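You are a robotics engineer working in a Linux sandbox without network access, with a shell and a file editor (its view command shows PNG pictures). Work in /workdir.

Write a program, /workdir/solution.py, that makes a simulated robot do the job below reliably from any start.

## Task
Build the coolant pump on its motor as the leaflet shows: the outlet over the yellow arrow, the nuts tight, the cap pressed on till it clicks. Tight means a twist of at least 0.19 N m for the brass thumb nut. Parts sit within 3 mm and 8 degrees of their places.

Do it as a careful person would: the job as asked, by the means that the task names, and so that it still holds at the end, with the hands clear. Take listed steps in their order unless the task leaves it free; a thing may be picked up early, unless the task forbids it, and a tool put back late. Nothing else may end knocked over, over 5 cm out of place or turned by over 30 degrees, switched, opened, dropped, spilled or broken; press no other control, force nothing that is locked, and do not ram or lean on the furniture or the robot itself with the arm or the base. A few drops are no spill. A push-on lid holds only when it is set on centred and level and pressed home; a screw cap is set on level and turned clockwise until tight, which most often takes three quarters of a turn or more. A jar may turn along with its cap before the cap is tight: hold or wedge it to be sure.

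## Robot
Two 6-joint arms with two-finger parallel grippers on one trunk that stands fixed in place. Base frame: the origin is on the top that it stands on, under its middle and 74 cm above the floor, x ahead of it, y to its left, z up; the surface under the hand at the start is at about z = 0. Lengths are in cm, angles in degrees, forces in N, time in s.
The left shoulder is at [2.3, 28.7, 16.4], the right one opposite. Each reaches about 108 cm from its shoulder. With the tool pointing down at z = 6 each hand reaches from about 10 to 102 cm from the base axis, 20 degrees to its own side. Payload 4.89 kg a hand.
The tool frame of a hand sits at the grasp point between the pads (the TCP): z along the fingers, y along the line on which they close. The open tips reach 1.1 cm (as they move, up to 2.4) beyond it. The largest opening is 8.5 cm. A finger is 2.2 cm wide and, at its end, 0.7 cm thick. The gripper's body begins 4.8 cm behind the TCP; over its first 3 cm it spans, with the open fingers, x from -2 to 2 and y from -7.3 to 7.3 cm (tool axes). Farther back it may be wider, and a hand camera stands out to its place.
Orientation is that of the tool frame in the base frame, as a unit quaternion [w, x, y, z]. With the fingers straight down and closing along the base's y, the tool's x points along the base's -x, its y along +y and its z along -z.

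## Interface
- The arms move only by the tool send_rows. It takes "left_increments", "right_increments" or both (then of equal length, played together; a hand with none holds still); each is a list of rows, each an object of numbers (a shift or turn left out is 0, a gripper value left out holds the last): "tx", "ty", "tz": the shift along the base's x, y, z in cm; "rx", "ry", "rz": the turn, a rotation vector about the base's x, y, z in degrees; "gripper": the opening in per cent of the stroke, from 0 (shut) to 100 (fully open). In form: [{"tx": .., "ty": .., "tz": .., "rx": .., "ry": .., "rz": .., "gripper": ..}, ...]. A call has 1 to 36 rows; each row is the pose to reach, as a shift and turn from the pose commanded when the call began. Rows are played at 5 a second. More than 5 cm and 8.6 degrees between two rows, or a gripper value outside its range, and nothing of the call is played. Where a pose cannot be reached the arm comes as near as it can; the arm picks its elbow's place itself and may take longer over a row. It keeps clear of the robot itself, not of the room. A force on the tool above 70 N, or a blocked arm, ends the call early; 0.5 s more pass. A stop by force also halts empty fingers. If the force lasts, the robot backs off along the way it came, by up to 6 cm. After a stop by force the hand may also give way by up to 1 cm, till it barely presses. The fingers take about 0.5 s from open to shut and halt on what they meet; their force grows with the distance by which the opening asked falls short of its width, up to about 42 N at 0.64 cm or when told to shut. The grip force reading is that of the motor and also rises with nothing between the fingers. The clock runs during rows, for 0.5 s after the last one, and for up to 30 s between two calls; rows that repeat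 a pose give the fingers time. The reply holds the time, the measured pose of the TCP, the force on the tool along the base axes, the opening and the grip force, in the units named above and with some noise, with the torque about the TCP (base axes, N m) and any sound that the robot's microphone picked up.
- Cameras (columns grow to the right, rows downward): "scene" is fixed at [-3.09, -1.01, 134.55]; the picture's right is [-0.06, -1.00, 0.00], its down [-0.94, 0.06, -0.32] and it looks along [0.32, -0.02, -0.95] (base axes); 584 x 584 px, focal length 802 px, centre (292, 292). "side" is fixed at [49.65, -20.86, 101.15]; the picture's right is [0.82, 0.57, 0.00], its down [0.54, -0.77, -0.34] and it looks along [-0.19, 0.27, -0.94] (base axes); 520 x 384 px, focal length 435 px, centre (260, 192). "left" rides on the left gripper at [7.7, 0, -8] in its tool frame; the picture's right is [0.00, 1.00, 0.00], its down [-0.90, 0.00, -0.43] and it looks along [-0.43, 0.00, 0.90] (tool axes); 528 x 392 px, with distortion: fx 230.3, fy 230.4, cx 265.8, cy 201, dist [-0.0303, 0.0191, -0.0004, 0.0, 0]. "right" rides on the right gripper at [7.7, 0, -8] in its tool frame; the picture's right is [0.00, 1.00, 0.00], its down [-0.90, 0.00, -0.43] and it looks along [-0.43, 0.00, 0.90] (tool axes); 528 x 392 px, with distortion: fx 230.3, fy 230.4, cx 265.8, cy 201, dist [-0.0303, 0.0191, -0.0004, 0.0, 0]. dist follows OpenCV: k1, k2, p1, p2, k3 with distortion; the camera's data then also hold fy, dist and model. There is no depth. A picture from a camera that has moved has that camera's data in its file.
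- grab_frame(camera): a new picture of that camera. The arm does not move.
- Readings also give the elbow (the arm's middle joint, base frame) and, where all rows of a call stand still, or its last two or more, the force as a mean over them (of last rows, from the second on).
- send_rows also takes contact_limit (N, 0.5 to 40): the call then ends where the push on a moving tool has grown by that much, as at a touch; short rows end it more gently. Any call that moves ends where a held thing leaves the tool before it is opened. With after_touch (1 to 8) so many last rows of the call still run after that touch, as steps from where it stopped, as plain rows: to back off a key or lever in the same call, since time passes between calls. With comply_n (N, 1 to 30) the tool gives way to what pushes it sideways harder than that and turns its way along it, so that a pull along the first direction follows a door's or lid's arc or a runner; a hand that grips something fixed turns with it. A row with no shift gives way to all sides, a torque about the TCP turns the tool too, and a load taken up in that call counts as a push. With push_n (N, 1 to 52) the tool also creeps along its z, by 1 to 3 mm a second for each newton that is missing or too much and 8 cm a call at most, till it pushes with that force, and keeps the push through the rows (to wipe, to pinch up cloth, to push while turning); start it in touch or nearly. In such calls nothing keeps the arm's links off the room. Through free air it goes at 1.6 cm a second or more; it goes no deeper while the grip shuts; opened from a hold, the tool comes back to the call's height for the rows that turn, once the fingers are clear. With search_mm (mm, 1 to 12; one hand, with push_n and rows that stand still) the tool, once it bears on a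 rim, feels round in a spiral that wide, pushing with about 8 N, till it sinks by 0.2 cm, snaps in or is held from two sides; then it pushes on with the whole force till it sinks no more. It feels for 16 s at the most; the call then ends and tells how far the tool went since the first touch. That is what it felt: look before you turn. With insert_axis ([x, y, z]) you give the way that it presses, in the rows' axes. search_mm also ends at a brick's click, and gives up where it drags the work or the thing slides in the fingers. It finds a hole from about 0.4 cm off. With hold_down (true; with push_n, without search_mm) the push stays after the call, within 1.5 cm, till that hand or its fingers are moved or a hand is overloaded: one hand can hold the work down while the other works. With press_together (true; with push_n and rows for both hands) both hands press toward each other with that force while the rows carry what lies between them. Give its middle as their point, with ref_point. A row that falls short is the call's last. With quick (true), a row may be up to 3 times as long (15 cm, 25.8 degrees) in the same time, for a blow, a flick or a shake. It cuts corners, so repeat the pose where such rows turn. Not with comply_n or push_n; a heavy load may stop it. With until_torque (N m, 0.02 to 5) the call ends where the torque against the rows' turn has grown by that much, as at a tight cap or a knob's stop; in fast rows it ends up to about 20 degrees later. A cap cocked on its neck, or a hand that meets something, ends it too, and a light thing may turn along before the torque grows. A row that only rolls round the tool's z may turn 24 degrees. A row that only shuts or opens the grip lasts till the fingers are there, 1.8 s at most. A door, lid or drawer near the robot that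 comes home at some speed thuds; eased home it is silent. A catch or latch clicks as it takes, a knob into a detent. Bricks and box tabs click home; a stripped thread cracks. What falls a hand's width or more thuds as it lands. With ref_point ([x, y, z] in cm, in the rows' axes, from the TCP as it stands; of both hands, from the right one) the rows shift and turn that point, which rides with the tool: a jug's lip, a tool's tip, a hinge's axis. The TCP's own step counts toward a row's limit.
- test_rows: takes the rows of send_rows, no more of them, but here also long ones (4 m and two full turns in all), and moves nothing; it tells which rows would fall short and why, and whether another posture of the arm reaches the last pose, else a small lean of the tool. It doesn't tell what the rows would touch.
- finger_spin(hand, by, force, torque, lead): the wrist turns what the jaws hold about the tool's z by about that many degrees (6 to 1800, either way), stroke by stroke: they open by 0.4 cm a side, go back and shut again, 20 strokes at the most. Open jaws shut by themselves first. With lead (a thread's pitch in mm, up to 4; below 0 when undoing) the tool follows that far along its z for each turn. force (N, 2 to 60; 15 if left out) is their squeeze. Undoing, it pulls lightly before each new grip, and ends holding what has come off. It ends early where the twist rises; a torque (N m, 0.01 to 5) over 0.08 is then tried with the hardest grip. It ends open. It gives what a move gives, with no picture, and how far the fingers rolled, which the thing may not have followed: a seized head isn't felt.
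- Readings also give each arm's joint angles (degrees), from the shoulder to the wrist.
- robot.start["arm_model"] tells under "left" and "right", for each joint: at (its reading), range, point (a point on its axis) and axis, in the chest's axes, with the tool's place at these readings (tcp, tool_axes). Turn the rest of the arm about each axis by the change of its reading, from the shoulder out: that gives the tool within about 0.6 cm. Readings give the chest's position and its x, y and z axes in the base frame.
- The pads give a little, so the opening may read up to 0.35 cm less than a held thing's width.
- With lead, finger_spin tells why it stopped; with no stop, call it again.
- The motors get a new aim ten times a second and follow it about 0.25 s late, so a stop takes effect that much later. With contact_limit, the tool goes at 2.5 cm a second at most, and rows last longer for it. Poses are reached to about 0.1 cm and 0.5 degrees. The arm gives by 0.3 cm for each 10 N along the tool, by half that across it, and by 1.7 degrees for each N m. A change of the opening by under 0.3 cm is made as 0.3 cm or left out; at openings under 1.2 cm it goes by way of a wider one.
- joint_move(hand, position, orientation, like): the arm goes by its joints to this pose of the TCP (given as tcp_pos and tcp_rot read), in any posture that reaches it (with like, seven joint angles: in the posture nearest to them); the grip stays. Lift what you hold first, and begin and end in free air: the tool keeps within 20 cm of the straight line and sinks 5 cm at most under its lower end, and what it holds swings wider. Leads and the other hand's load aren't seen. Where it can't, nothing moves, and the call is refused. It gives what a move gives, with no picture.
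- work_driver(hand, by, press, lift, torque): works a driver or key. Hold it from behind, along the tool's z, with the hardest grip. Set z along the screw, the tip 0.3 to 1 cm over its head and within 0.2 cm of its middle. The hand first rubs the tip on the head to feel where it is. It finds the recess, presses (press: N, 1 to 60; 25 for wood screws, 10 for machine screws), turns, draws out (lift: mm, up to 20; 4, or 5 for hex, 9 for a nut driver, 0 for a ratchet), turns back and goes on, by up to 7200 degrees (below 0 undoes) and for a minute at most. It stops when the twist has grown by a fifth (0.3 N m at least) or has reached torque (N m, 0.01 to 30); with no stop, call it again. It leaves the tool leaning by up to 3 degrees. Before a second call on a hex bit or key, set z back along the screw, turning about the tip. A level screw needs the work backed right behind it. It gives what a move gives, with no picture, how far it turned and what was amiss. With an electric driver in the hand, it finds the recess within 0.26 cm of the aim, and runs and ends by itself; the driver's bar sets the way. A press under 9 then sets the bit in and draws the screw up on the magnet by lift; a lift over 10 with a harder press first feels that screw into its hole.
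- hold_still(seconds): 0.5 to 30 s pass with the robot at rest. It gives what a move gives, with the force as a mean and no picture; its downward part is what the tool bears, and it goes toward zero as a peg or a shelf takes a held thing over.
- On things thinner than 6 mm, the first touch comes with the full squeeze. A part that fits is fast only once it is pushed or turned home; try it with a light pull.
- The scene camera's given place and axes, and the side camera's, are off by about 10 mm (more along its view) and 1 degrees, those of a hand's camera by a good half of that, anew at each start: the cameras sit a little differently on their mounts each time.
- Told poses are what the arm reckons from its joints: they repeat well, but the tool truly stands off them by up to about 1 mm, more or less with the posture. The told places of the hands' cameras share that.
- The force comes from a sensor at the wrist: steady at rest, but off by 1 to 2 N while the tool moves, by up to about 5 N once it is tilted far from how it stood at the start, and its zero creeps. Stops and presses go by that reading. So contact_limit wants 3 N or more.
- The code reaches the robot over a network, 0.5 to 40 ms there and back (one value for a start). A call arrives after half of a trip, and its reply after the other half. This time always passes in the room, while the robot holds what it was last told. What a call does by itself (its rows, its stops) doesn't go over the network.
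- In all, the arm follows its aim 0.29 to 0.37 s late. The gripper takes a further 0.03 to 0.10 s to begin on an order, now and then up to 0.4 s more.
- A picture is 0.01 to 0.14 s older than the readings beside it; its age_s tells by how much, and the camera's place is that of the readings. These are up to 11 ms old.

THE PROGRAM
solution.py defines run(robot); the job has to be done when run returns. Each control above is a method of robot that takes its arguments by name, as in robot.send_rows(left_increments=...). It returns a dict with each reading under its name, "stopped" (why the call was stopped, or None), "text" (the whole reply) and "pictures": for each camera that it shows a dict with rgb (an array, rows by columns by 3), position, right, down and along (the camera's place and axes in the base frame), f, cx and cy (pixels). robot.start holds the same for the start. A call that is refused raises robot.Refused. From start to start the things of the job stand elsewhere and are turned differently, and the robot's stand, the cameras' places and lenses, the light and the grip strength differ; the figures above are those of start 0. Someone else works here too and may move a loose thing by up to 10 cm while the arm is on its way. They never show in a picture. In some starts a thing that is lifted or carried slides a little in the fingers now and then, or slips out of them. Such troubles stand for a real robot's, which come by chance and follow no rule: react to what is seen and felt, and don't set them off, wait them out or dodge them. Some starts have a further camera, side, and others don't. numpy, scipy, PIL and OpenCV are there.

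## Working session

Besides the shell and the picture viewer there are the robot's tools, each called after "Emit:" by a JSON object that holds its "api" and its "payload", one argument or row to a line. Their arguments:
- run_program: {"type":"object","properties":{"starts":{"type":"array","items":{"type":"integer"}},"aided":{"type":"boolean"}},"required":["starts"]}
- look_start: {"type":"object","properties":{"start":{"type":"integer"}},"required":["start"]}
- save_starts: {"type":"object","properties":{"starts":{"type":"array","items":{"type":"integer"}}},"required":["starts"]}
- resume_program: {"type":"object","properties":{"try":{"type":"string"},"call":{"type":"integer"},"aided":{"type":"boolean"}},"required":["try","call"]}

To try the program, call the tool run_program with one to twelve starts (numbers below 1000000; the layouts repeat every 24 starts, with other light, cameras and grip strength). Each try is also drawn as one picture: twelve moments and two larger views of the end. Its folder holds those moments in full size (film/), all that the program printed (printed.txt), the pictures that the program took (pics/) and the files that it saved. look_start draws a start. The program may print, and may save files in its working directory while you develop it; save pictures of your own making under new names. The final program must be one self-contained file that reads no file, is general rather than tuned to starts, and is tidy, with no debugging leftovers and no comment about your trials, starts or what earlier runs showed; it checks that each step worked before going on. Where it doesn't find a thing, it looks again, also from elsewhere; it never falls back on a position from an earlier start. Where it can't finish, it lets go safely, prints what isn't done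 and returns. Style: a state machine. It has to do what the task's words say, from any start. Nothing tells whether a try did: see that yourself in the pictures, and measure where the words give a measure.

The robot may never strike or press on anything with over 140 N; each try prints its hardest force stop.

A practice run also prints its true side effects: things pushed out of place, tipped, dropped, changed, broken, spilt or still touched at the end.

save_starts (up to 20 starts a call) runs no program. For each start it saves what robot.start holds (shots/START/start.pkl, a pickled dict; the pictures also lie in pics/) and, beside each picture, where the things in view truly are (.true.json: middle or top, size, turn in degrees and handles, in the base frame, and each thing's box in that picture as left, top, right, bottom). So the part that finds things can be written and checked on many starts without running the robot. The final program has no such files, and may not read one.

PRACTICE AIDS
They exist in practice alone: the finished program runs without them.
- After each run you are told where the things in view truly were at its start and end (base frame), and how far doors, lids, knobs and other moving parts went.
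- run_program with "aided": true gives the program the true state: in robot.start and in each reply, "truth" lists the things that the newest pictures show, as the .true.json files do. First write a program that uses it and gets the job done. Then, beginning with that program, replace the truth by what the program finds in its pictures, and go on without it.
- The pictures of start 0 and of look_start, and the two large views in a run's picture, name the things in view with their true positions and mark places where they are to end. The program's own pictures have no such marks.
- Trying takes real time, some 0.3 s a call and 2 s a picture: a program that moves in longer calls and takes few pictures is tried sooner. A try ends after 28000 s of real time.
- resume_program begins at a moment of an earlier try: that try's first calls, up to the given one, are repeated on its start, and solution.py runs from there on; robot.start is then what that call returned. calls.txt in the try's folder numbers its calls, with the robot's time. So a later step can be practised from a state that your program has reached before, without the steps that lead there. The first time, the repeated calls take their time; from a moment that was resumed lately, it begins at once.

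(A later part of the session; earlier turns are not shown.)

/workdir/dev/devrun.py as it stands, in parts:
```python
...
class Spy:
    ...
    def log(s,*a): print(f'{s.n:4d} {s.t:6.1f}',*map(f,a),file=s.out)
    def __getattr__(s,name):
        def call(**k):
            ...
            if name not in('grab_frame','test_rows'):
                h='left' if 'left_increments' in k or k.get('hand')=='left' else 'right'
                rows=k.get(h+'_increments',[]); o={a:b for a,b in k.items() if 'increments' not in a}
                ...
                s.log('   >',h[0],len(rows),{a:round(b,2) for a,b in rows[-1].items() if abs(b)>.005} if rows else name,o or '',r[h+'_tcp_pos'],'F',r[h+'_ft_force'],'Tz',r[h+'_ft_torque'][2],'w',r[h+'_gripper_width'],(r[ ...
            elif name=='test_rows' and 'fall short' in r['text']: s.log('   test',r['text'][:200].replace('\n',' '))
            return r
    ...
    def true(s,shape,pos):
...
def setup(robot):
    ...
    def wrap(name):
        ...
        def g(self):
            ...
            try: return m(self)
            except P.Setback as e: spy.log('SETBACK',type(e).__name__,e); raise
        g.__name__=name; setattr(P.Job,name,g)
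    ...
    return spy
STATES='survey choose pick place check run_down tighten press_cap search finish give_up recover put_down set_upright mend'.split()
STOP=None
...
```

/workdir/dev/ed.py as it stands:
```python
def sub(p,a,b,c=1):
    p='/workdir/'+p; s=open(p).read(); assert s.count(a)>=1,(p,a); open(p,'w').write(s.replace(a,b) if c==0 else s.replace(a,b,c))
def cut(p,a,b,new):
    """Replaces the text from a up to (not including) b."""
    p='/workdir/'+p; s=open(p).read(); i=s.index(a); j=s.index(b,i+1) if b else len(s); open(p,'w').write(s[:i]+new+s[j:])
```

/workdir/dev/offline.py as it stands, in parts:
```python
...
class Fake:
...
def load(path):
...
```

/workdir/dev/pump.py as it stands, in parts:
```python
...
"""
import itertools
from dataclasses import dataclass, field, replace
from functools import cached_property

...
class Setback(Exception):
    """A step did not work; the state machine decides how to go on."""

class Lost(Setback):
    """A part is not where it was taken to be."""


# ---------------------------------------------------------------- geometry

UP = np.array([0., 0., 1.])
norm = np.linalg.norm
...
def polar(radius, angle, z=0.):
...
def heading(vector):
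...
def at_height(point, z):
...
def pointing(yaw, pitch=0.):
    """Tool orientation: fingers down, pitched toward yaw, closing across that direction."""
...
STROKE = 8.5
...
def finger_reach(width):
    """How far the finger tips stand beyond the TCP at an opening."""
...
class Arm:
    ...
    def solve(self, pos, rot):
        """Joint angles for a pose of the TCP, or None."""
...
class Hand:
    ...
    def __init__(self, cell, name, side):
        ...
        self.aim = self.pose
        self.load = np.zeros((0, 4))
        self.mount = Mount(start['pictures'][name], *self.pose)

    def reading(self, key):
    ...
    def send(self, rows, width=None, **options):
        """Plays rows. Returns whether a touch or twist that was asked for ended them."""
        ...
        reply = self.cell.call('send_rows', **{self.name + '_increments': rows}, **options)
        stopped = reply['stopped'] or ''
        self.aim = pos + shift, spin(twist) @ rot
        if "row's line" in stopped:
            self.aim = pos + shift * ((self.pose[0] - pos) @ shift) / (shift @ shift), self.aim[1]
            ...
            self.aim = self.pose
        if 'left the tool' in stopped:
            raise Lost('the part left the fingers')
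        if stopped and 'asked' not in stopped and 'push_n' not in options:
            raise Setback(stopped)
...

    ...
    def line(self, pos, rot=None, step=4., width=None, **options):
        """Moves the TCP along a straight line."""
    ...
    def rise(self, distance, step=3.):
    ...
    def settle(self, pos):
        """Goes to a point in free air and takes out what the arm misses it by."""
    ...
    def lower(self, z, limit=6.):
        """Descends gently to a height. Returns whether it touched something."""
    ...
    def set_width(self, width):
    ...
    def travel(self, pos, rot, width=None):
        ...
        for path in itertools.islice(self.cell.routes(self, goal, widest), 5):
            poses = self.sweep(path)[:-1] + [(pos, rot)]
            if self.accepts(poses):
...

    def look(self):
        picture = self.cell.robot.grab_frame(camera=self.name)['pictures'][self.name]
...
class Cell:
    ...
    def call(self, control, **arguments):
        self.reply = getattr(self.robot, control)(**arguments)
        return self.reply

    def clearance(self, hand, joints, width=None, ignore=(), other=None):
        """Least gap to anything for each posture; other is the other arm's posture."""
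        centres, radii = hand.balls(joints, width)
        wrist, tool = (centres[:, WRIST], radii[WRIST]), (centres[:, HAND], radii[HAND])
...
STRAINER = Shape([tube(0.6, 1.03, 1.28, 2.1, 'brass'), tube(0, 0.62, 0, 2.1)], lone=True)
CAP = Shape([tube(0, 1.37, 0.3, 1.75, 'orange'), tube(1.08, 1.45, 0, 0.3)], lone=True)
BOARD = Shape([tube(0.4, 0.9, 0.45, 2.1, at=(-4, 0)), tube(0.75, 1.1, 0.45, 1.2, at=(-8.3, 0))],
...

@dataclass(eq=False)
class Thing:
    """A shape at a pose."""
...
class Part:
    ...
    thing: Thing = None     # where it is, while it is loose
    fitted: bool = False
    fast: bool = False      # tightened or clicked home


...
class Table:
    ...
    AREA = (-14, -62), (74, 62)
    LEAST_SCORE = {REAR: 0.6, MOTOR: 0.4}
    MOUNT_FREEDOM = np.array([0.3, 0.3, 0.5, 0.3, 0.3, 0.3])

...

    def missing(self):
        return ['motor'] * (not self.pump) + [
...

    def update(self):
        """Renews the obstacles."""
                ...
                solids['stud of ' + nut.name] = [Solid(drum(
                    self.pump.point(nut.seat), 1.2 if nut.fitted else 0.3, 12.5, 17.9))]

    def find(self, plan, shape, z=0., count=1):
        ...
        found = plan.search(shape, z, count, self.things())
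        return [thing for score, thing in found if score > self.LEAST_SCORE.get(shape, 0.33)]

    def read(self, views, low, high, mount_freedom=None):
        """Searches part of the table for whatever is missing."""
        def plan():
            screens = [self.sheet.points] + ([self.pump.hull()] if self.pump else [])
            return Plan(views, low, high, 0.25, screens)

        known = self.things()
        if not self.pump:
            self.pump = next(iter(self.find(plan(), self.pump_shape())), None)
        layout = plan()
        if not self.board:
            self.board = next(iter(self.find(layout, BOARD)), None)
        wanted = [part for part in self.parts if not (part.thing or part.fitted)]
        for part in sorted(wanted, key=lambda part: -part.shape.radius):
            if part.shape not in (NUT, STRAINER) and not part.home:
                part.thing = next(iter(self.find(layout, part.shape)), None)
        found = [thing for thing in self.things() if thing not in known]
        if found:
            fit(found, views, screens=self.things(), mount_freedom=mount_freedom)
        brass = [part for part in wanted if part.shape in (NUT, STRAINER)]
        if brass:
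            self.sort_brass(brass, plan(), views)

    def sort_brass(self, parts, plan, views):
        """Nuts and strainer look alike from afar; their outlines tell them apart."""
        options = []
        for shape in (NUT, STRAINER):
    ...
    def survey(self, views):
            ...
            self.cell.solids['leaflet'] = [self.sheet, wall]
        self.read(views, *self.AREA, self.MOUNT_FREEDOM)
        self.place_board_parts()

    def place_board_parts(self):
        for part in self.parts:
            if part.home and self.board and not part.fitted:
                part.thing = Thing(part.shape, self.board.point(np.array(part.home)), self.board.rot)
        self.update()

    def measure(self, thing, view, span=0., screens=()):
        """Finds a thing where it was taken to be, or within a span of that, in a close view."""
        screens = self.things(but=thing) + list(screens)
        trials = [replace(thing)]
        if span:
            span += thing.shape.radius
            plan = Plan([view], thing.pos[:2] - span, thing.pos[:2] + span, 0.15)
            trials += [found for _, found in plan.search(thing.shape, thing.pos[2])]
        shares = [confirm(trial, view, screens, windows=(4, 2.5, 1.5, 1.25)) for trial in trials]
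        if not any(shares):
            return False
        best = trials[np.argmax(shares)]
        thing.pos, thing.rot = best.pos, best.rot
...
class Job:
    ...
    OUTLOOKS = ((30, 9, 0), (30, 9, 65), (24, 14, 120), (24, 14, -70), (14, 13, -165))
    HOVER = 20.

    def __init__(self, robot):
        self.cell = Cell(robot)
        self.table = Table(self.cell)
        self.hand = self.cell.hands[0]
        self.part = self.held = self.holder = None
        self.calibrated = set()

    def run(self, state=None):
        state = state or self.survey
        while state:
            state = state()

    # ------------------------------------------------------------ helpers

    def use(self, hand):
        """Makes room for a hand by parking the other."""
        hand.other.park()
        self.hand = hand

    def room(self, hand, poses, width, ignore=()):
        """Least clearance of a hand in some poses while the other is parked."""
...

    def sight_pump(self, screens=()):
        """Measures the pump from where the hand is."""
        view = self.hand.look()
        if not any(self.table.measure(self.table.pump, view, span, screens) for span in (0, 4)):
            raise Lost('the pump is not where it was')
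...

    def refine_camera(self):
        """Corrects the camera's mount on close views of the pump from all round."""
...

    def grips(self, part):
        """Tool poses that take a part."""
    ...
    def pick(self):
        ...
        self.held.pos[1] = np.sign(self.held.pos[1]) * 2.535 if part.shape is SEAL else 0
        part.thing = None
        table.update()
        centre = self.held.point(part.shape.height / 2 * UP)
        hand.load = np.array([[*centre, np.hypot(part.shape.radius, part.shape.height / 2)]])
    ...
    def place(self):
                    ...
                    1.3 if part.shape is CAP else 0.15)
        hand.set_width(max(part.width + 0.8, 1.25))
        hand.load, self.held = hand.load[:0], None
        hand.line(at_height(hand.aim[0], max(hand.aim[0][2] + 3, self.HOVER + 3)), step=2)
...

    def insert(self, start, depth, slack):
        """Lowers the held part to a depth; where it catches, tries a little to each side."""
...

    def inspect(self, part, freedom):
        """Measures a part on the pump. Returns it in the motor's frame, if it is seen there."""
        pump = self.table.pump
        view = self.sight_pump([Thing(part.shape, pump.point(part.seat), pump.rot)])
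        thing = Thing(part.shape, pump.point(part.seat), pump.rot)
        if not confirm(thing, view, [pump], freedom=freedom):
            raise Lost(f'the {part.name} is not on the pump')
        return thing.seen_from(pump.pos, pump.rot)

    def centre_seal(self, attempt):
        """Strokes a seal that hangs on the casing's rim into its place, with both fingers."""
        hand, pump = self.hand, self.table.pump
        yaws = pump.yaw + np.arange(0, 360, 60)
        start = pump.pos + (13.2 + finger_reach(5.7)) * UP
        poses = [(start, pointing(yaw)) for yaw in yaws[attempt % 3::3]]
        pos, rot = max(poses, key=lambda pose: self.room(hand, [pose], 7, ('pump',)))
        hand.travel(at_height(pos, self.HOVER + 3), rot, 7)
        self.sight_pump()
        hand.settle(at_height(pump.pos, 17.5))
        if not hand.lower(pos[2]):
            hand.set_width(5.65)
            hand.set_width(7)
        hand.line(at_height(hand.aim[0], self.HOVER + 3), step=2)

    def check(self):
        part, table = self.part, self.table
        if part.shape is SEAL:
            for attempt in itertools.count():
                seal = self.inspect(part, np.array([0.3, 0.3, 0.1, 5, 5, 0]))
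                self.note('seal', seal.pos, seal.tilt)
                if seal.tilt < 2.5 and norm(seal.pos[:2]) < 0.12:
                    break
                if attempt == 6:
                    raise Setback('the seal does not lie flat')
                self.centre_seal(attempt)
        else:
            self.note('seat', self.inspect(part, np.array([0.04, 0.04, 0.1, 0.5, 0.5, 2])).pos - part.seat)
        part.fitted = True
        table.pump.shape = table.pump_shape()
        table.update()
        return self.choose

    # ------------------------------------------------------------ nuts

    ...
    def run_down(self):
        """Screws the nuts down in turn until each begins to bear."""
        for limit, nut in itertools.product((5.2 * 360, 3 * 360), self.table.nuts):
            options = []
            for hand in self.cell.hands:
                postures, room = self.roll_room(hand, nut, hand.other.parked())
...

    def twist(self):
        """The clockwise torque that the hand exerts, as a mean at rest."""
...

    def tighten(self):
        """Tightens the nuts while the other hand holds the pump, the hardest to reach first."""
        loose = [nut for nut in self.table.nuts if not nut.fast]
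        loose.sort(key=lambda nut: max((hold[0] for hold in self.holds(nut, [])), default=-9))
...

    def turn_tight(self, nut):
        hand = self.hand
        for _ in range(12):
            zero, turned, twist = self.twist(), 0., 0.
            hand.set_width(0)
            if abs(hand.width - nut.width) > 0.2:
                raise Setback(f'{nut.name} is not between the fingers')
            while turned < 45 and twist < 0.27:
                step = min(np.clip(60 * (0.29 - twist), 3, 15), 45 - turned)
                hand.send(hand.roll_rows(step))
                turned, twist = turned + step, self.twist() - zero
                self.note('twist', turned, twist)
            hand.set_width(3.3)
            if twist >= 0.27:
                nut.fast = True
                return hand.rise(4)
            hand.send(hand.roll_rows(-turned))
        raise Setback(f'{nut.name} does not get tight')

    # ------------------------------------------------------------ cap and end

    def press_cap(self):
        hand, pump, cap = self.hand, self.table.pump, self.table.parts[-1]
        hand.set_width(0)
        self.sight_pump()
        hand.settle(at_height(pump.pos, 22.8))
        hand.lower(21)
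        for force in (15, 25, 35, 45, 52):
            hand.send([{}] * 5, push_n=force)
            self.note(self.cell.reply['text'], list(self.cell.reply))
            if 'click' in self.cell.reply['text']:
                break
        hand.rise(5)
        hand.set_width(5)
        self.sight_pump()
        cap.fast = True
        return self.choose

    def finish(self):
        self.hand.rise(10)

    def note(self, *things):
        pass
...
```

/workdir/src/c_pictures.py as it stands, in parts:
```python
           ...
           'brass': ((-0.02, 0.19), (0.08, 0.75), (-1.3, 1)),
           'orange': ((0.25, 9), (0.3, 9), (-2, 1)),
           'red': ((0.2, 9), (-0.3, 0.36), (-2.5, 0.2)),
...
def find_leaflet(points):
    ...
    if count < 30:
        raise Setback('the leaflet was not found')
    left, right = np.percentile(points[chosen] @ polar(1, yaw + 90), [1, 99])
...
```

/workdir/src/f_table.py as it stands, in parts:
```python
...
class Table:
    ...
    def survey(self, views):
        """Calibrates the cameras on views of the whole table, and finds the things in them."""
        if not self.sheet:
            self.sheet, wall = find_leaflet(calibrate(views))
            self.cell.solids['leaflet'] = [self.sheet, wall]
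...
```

View /workdir/tmp/o.png

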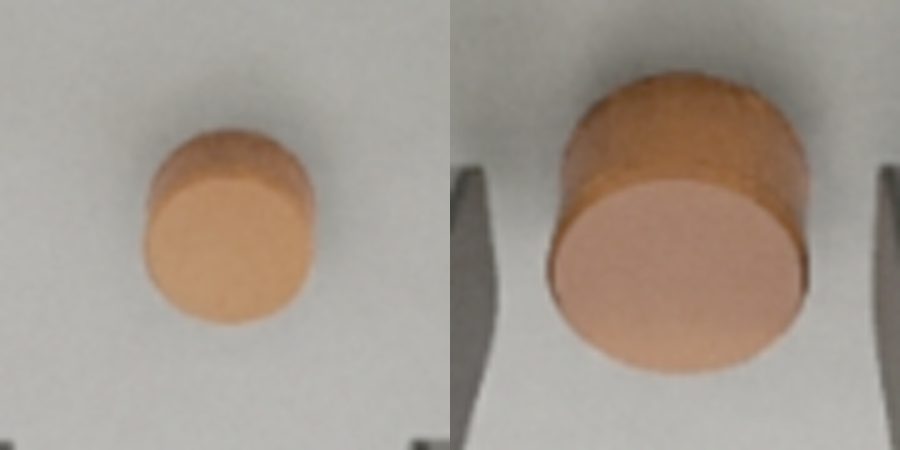

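```bash
cd /workdir; cp -r src tmp/src_026; cat > tmp/e.py <<'E'
exec(open('/workdir/dev/ed.py').read())
sub('src/c_pictures.py',"'orange': ((0.25, 9), (0.3, 9), (-2, 1))","'orange': ((0.24, 9), (0.15, 9), (-2, 1))")
sub('src/d_shapes.py',"CAP = Shape([tube(0, 1.37, 0.3, 1.75, 'orange'), tube(1.08, 1.45, 0, 0.3)], lone=True)","CAP = Shape([tube(0, 1.4, 0, 1.75, 'orange')], lone=True)")
sub('src/a_geometry.py','''class Lost(Setback):
    """A part is not where it was taken to be."""


''','')
sub('src/a_geometry.py','import itertools\n','import itertools\nfrom contextlib import suppress\n')
sub('src/b_motion.py',"raise Lost('the part left the fingers')","raise Setback('the part left the fingers')")
sub('src/b_motion.py',"""        if 'left the tool' in stopped:
            raise Setback('the part left the fingers')
""","")
sub('src/b_motion.py',"""        self.load = np.zeros((0, 4))
""","""        self.shut = False
        self.load = np.zeros((0, 4))
""")
sub('src/b_motion.py',"""        stopped = reply['stopped'] or ''
""","""        stopped = reply['stopped'] or ''
        self.shut = self.shut if width is None else width == 0
""")
sub('src/b_motion.py',"poses = self.sweep(path)[:-1] + [(pos, rot)]","poses = [self.pose] + self.sweep(path)[:-1] + [(pos, rot)]")
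sub('src/b_motion.py',"""        self.reply = getattr(self.robot, control)(**arguments)
        return self.reply
""","""        try:
            self.reply = getattr(self.robot, control)(**arguments)
        except self.robot.Refused as refusal:
            raise Setback(str(refusal)) from None
        return self.reply
""")
sub('src/b_motion.py',"    def look(self):","""    def reaches(self, pose, margin):
        joints = self.arm.solve(*pose)
        return joints is not None and self.cell.clearance(self, joints)[0] > margin

    def look(self):""")
# ---- table
sub('src/f_table.py',"@dataclass(eq=False)\nclass Part:","LOOSE, HELD, PLACED, FITTED, FAST = range(5)\n\n\n@dataclass(eq=False)\nclass Part:")
sub('src/f_table.py',"""    fitted: bool = False
    fast: bool = False      # tightened or clicked home
""","""    stage: int = LOOSE      # FITTED: seen in its place; FAST: tightened or clicked home
""")
cut('src/f_table.py',"    LEAST_SCORE","    MOUNT_FREEDOM","")
cut('src/f_table.py',"    def missing(self):","    def update(self):",'''    def wanted(self):
        return [part for part in self.parts if part.stage == LOOSE and not part.thing]

    def missing(self):
        return ['motor'] * (not self.pump) + [part.name for part in self.wanted()]

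    def pump_shape(self):
        return assembly([(MOTOR, 0 * UP)] + [(part.shape, part.seat) for part in self.parts
                                             if part.stage >= FITTED])

''')
sub('src/f_table.py',"1.2 if nut.fitted else 0.3","1.2 if nut.stage >= PLACED else 0.3")
sub('src/f_table.py',"if score > self.LEAST_SCORE.get(shape, 0.33)]","if score > (0.6 if shape is REAR else 0.33)]")
cut('src/f_table.py',"    def read(self","    def sort_brass",'''    def read(self, views, low, high, mount_freedom=None):
        """Searches part of the table for whatever is missing."""
        def plan():
            screens = [self.sheet.points] + ([self.pump.hull()] if self.pump else [])
            return Plan(views, low, high, 0.25, screens)

        known = self.things()
        if not self.pump:
            self.pump = next(iter(self.find(plan(), self.pump_shape())), None)
        layout, wanted = plan(), self.wanted()
        if not self.board:
            self.board = next(iter(self.find(layout, BOARD)), None)
            wanted = [part for part in wanted if not part.home]
        for part in sorted(wanted, key=lambda part: -part.shape.radius):
            if part.shape not in (NUT, STRAINER):
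                part.thing = next(iter(self.find(layout, part.shape)), None)
                part.home = None if part.thing else part.home
        found = [thing for thing in self.things() if thing not in known]
        if found:
            fit(found, views, screens=self.things(), mount_freedom=mount_freedom)
        brass = [part for part in wanted if part.shape in (NUT, STRAINER)]
        if brass:
            self.sort_brass(brass, plan(), views)
        self.place_board_parts()

''')
cut('src/f_table.py',"        self.read(views, *self.AREA","    def measure(",'''        self.read(views, *self.AREA, self.MOUNT_FREEDOM)

    def review(self, views, centre):
        """Forgets the things round a place that the views do not show, and searches for them."""
        def stays(thing):
            return thing and (norm((thing.pos - centre)[:2]) > 14 or any(
                self.measure(thing, view) for view in views))

        self.pump, self.board = (thing if stays(thing) else None for thing in (self.pump, self.board))
        for part in self.parts:
            if part.home and not self.board or not stays(part.thing):
                part.thing = None
        self.read(views, centre[:2] - 28, centre[:2] + 28)

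    def place_board_parts(self):
        for part in self.parts:
            if part.home and self.board:
                part.thing = Thing(part.shape, self.board.point(np.array(part.home)), self.board.rot)
        self.update()

''')
# ---- job
cut('src/g_job.py',"    HOVER = 20.","    # ------------------------------------------------------------ helpers",'''    HOVER = 20.
    PATIENCE = 8

    def __init__(self, robot):
        self.cell = Cell(robot)
        self.table = Table(self.cell)
        self.hand = self.cell.hands[0]
        self.part = self.held = self.source = self.holder = None
        self.calibrated = set()
        self.surveys = self.setbacks = 0

    def run(self, state=None):
        state = state or self.survey
        while state:
            try:
                state = state()
            except Setback as setback:
                print(f'Setback: {setback}.')
                self.setbacks += 1
                state = self.recover if self.setbacks <= self.PATIENCE else self.give_up

''')
sub('src/g_job.py','raise Lost(','raise Setback(',0)
cut('src/g_job.py',"    def refine_camera","    def grips(",'''    def views_from(self, poses):
        """Yields the views from those of the poses that the hand can get to."""
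        for pose in poses:
            if self.hand.reaches(pose, 1.5):
                self.hand.travel(*pose, width=None if self.hand.shut else 5)
                yield self.hand.look()

    def come_over_pump(self, width, yaws=range(0, 360, 30)):
        """Brings a hand upright over the pump, the one at work if it can."""
        poses = [(at_height(self.table.pump.pos, self.HOVER + 4), pointing(yaw)) for yaw in yaws]
        for hand in (self.hand, self.hand.other):
            clear = [pose for pose in poses if self.room(
                hand, [pose, (pose[0] - 8 * UP, pose[1])], width, ('pump',)) > 0]
            if clear:
                self.use(hand)
                return hand.travel(*min(clear, key=lambda pose: self.roll_needed(hand, pose)), width)
        raise Setback('no hand gets over the pump')

    def refine_camera(self):
        """Corrects the camera's mount on close views of the pump from all round."""
        pump = self.table.pump
        poses = [(pump.pos + (23.5 + 4 * (k % 2)) * UP, pointing(pump.yaw + 72 * k)) for k in range(5)]
        views = [self.sight_pump(view=view) for view in self.views_from(poses)]
        if views:
            fit([pump], views, mount_freedom=np.array([0.1, 0.1, 0.15, 0.15, 0.15, 0.15]))
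        self.calibrated.add(self.hand)

    def withdraw(self):
        """Lifts the hand clear of the table and of the pump."""
        hand, pump = self.hand, self.table.pump
        near = pump and norm((hand.aim[0] - pump.pos)[:2]) < 9
        if hand.aim[0][2] < (self.HOVER + 3 if near else 10):
            hand.line(at_height(hand.aim[0], self.HOVER + 3.2 if near else 10.5), step=2)

    def release(self, stage):
        """Opens the fingers a little and leaves the part."""
        hand, part = self.hand, self.part
        hand.load, self.held, part.stage = hand.load[:0], None, stage
        hand.set_width(max(part.width + 0.8, 1.25))
        self.withdraw()

    def advance(self, part, stage):
        part.stage, self.setbacks = stage, 0
        self.table.pump.shape = self.table.pump_shape()
        self.table.update()

    # ------------------------------------------------------------ finding and choosing

    def survey(self):
        """Looks over the whole table with both hands, from other places each time."""
        shift, veer = polar(6 * bool(self.surveys), 180 + 100 * self.surveys), 35 * self.surveys
        self.surveys += 1
        if not self.table.sheet:
            for hand in self.cell.hands:
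                hand.line(at_height(hand.aim[0], max(hand.aim[0][2], 40)))
        worker, views = self.hand, []
        for hand in self.cell.hands:
            self.use(hand)
            views += self.views_from([(np.array([x, hand.side * y, 40.]) + shift,
                                       pointing(hand.side * yaw + veer))
                                      for x, y, yaw in self.OUTLOOKS])
        if self.held:
            self.use(worker)
        self.table.survey(views)
        if self.table.missing():
            raise Setback(f'not found: {", ".join(self.table.missing())}')
        return self.choose

    def search(self):
        """Looks round the place where the hand is for things that have moved."""
        centre, yaw = at_height(self.hand.aim[0], 28), heading(-self.hand.aim[1][:, 0])
        views = list(self.views_from([(centre, pointing(yaw + 90 * k)) for k in range(4)]))
        if views:
            self.table.review(views, centre)
        return self.choose

    def choose(self):
        table = self.table
        if table.missing():
            return self.survey
        self.part = next((part for part in table.parts if part.stage < FITTED), table.parts[-1])
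        if self.part.shape is STRAINER and any(nut.stage < FAST for nut in table.nuts):
            return self.run_down
        return (self.pick, self.place, self.check, self.press_cap, self.finish)[self.part.stage]

    # ------------------------------------------------------------ taking and placing

''')
sub('src/g_job.py','''    def sight_pump(self, screens=()):
        """Measures the pump from where the hand is."""
        view = self.hand.look()
''','''    def sight_pump(self, screens=(), view=None):
        """Measures the pump from where the hand is."""
        view = view or self.hand.look()
''')
sub('src/g_job.py',"""        part.thing = None
        table.update()
""","""        part.thing, part.home, part.stage, self.source = None, None, HELD, hand.aim
        table.update()
""")
cut('src/g_job.py',"        hand.set_width(max(part.width + 0.8, 1.25))\n        hand.load, self.held = hand.load[:0], None","    def insert(",'''        if part.shape is CAP:
            part.seat[2] = self.held.carried(*hand.pose).pos[2]
        self.release(PLACED)
        return self.check

''')
cut('src/g_job.py',"    def inspect(","    # ------------------------------------------------------------ nuts",'''    def inspect(self, part, freedom):
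        """Measures a part on the pump, from other sides if need be, in the motor's frame."""
        pump = self.table.pump
        for attempt in range(4):
            if attempt or norm(self.hand.aim[0] - pump.point(at_height(part.seat, 23))) > 4:
                yaw = heading(-self.hand.aim[1][:, 0]) + 90 * bool(attempt)
                self.come_over_pump(5, yaw + np.arange(0, 181, 30))
            view = self.sight_pump([Thing(part.shape, pump.point(part.seat), pump.rot)])
            thing = Thing(part.shape, pump.point(part.seat), pump.rot)
            if confirm(thing, view, [pump], freedom=freedom):
                return thing.seen_from(pump.pos, pump.rot)
        part.stage = LOOSE
        raise Setback(f'the {part.name} is not on the pump')

    def centre_seal(self, attempt):
        """Strokes a seal that hangs on the casing's rim into its place, with both fingers."""
        pump = self.table.pump
        self.come_over_pump(7, pump.yaw + 60 * attempt + np.array([0, 180]))
        hand = self.hand
        self.sight_pump()
        hand.settle(at_height(pump.pos, 17.5))
        if not hand.lower(13.2 + finger_reach(5.7)):
            hand.set_width(5.65)
            hand.set_width(7)
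        self.withdraw()

    def check(self):
        part = self.part
        if part.shape is SEAL:
            for attempt in itertools.count():
                seal = self.inspect(part, np.array([0.3, 0.3, 0.1, 5, 5, 0]))
                self.note('seal', seal.pos, seal.tilt)
                if seal.tilt < 2.5 and norm(seal.pos[:2]) < 0.12:
                    break
                if attempt == 6:
                    raise Setback('the seal does not lie flat')
                self.centre_seal(attempt)
        else:
            self.note('seat', self.inspect(part, np.array([0.04, 0.04, 0.1, 0.5, 0.5, 2])).pos - part.seat)
        self.advance(part, FITTED)
        return self.choose

''')
sub('src/g_job.py',"""        for limit, nut in itertools.product((5.2 * 360, 3 * 360), self.table.nuts):
            options = []
""","""        loose = [nut for nut in self.table.nuts if nut.stage < FAST]
        for limit, nut in itertools.product((5.2 * 360, 3 * 360), loose):
            options = []
""")
sub('src/g_job.py',"loose = [nut for nut in self.table.nuts if not nut.fast]","loose = [nut for nut in self.table.nuts if nut.stage < FAST]")
cut('src/g_job.py',"    def twist(self):","    def tighten(","")
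cut('src/g_job.py',"    def turn_tight(","    def note(",'''    def turn_tight(self, nut):
        """Short strokes, until the twist is well over the 0.19 N m that make a nut tight."""
        hand, peaks = self.hand, []
        while len(peaks) < 16:
            self.cell.call('hold_still', seconds=0.5)
            zero, turned, twists = hand.reading('ft_torque')[2], 0., [0.]
            hand.set_width(0)
            if abs(hand.width - nut.width) > 0.2:
                raise Setback(f'{nut.name} is not between the fingers')
            while turned < 44 and twists[-1] < 0.29:
                step = min(np.clip(60 * (0.34 - twists[-1]), 5, 15), 45 - turned)
                hand.send(hand.roll_rows(step))
                turned += step
                twists.append(hand.reading('ft_torque')[2] - zero)
            peaks.append(max(twists))
            self.note('twist', twists)
            if peaks[-1] >= 0.29 or sum(peak > 0.235 for peak in peaks) >= 4:
                hand.set_width(3.3)
                self.advance(nut, FAST)
                return hand.rise(4)
            hand.send([{}] + hand.roll_rows(-turned), 3.3)
        raise Setback(f'{nut.name} does not get tight')

    # ------------------------------------------------------------ the cap

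    def press_cap(self):
        pump, cap = self.table.pump, self.part
        self.come_over_pump(3)
        hand = self.hand
        self.sight_pump()
        top = cap.seat[2] + CAP.height + finger_reach(0)
        hand.set_width(0)
        hand.settle(at_height(pump.pos, top + 0.8))
        hand.lower(top - 0.3)
        for force in (15, 25, 35, 45, 52):
            hand.send([{}] * 5, push_n=force)
            self.note(self.cell.reply['text'].replace('\\n', ' | '), list(self.cell.reply))
            if 'click' in self.cell.reply['text']:
                break
        hand.rise(1)
        hand.lower(top - 1.5, 3)
        hand.rise(4)
        hand.set_width(5)
        self.sight_pump()
        self.advance(cap, FAST)
        return self.choose

    # ------------------------------------------------------------ setbacks and the end

    def recover(self):
        """Gets the hands clear, and then finds out how things stand."""
        hand, part, pump = self.hand, self.part, self.table.pump
        if self.held and hand.width < part.width / 2:
            over = pump and norm((hand.pose[0] - pump.pos)[:2]) < 6
            self.release(PLACED if over else LOOSE)
            if over:
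                return self.check
        elif hand.shut and not self.held:
            hand.set_width(min(hand.width + 0.9, STROKE))
        self.withdraw()
        self.let_go_of_pump()
        if self.held and self.setbacks % 3 == 0:
            return self.put_back
        return self.search if self.table.sheet else self.survey

    def put_back(self):
        """Returns the held part to where it was taken, to be gripped anew."""
        hand, (pos, rot) = self.hand, self.source
        hand.travel(at_height(pos, max(10.5, pos[2] + 4.5)), rot)
        hand.line(pos + 1.5 * UP)
        hand.lower(pos[2])
        self.part.thing = self.held.carried(*hand.pose)
        self.release(LOOSE)
        self.table.update()
        return self.choose

    def give_up(self):
        with suppress(Setback):
            self.recover()
        with suppress(Setback):
            if self.held:
                self.put_back()
        for part in self.table.parts:
            if part.stage < FITTED:
                print(f'Not done: the {part.name} is not fitted.')
            elif part.stage < FAST and part.shape in (NUT, CAP):
                print(f'Not done: the {part.name} is not made fast.')

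    def finish(self):
        self.hand.rise(8)
        print('The pump is built.')

''')
E
python3 tmp/e.py && sh dev/build.sh && python3 -m pyflakes dev/pump.py 2>&1 | head; python3 -c "
import sys; sys.path.insert(0,'dev'); import pump"; grep -n "fitted\|\.fast\|Lost" dev/pump.py; cat dev/build.sh; cat solution.py
```

```text
python3.13: No module named pyflakes
1682:                print(f'Not done: the {part.name} is not fitted.')
#!/bin/sh
cat /workdir/src/[a-z]_*.py > /workdir/dev/pump.py
import sys; sys.path.insert(0,'/workdir/dev')
import devrun
def run(robot): devrun.run(robot)
```

```bash
cd /workdir; cat > tmp/e.py <<'E'
exec(open('/workdir/dev/ed.py').read())
sub('src/g_job.py',"def views_from(self, poses):","def views_from(self, poses, width=STROKE):")
sub('src/g_job.py',"width=None if self.hand.shut else 5)","width=None if self.hand.shut else width)")
sub('src/g_job.py',"self.views_from(poses)]","self.views_from(poses, 5)]")
sub('dev/devrun.py',"put_down set_upright","put_back set_upright")
sub('dev/devrun.py',"except P.Setback as e: spy.log('SETBACK',type(e).__name__,e); raise","except P.Setback as e: spy.log('SETBACK',e,'|',spy.true(self.part.shape,self.hand.pose[0]) if self.part else ''); raise")
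sub('dev/devrun.py',"            elif name=='test_rows'","                if 'left the' in (r['stopped'] or ''): s.log('TEXT',r['text'].replace('\\n',' | '))\n            elif name=='test_rows'")
sub('dev/devrun.py',"h='left' if 'left_increments' in k or k.get('hand')=='left' else 'right'","h='left' if 'left_increments' in k or k.get('hand')=='left' else 'right' if name!='hold_still' else getattr(s,'last','left'); s.last=h")
E
python3 tmp/e.py; sh dev/build.sh; cat tmp/b.py | head -30; cat > tmp/c.py <<'E'
exec(open('/workdir/dev/offline.py').read())
st=pickle.load(open('/workdir/shots/0/start.pkl','rb'))
job=Job(Fake(st))
for h in job.cell.hands:
    print([round(job.room(h,[(np.array([x,h.side*y,40.]),pointing(h.side*yaw))],8.5),1) for x,y,yaw in job.OUTLOOKS])
    for k in range(1,5):
        shift, veer = polar(6, 180 + 100 * k), 35 * k
        print('  ',[round(job.room(h,[(np.array([x,h.side*y,40.])+shift,pointing(h.side*yaw+veer))],8.5),1) for x,y,yaw in job.OUTLOOKS])
E
python3 tmp/c.py
```

```text
exec(open('/workdir/dev/offline.py').read())
def setup(s):
    st=pickle.load(open(f'/workdir/shots/{s}/start.pkl','rb')); cell=Cell(Fake(st))
    _,x,y,a=[l for l in layout(s) if l[0]=='leaflet'][0]
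    yaw=a+90; foot=np.array([x,y,0])@polar(1,yaw)-7.7; c=np.array([x,y,0])@polar(1,yaw+90); ends=(c-20.5,c+20.5); fr=turn('z',yaw).T; back=foot+19.5
    cell.solids['leaflet']=[Solid(np.vstack([corners((foot-.7,back),ends,(0,)),corners((foot+14.6,foot+16.2),ends,(27,))])@fr),Solid(corners((back+1,back+40),(-120,120),(0,150))@fr)]
    M,A=truth(s,'motor')[0]; cell.solids['pump']=[Solid(drum(M,6.6,0,18))]
    return cell,M,A
def room(cell,h,pos,rot,w,ignore=(),other=None):
    j=h.arm.solve(pos,rot)
    return -9 if j is None else cell.clearance(h,j[None],w,ignore,h.other.PARKED if other is None else other)[0]
if __name__=='__main__':
  for s in range(24):
    cell,M,A=setup(s); o=f'{s:2d} M({M[0]:.0f},{M[1]:.0f})'
    for h in cell.hands:
        r=[min(room(cell,h,M+z*UP,pointing(A+k*60),5,('pump',)) for z in(15,26)) for k in range(6)]
        spins=[]
        for st in STUDS:
            j=h.arm.solve(M+turn('z',A)@st+19.2*UP,pointing(0)); j=j if j is not None else h.arm.solve(M+turn('z',A)@st+19.2*UP,pointing(180))
            if j is not None: spins+=[np.r_[j[:5],k] for k in range(-165,166,30)]
        spins=np.array(spins)
        rs=cell.clearance(h,spins,3.2,('pump',),h.PARKED).min() if len(spins)==36 else -9
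        best=[]
        if rs>-1:
          for az in(0,60,180,300):
            b=(-9,)
            for p in(50,57,65,72):
              for flip in(0,180):
                R=pointing(A+az+180,p)@turn('z',flip); P=M+polar(4.2,A+az,13.3)-2.4*R[:,2]
                js=[h.other.arm.solve(P-d*R[:,2],R) for d in(0,5)]
[np.float64(10.2), np.float64(10.2), np.float64(10.2), np.float64(10.2), np.float64(10.2)]
   [np.float64(10.2), np.float64(10.2), np.float64(9.5), np.float64(9.5), np.float64(8.0)]
   [np.float64(10.2), np.float64(10.2), np.float64(10.2), np.float64(10.2), np.float64(10.2)]
   [np.float64(10.2), np.float64(10.2), np.float64(10.2), np.float64(10.2), np.float64(10.1)]
   [-inf, np.float64(9.7), np.float64(8.1), np.float64(8.1), np.float64(7.9)]
[np.float64(10.2), np.float64(10.2), np.float64(10.2), np.float64(10.2), np.float64(10.2)]
   [np.float64(10.2), np.float64(10.2), np.float64(10.2), np.float64(10.2), np.float64(10.2)]
   [np.float64(10.2), np.float64(10.2), np.float64(10.2), np.float64(10.2), np.float64(8.6)]
   [np.float64(10.2), np.float64(10.2), np.float64(9.3), np.float64(9.3), np.float64(7.1)]
   [np.float64(10.2), np.float64(10.2), np.float64(10.2), -inf, np.float64(8.1)]
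```

```bash
cd /workdir; cat > tmp/e.py <<'E'
exec(open('/workdir/dev/ed.py').read())
cut('src/f_table.py',"        if not self.sheet:\n","    def review(",'''        first = not self.sheet
        if first:
            self.sheet, wall = find_leaflet(calibrate(views))
            self.cell.solids['leaflet'] = [self.sheet, wall]
        self.read(views, *self.AREA, self.MOUNT_FREEDOM if first else None)

''')
E
python3 tmp/e.py; sh dev/build.sh; python3 -c "
import sys; sys.path.insert(0,'dev'); import devrun"
```

```text
(no output)
```

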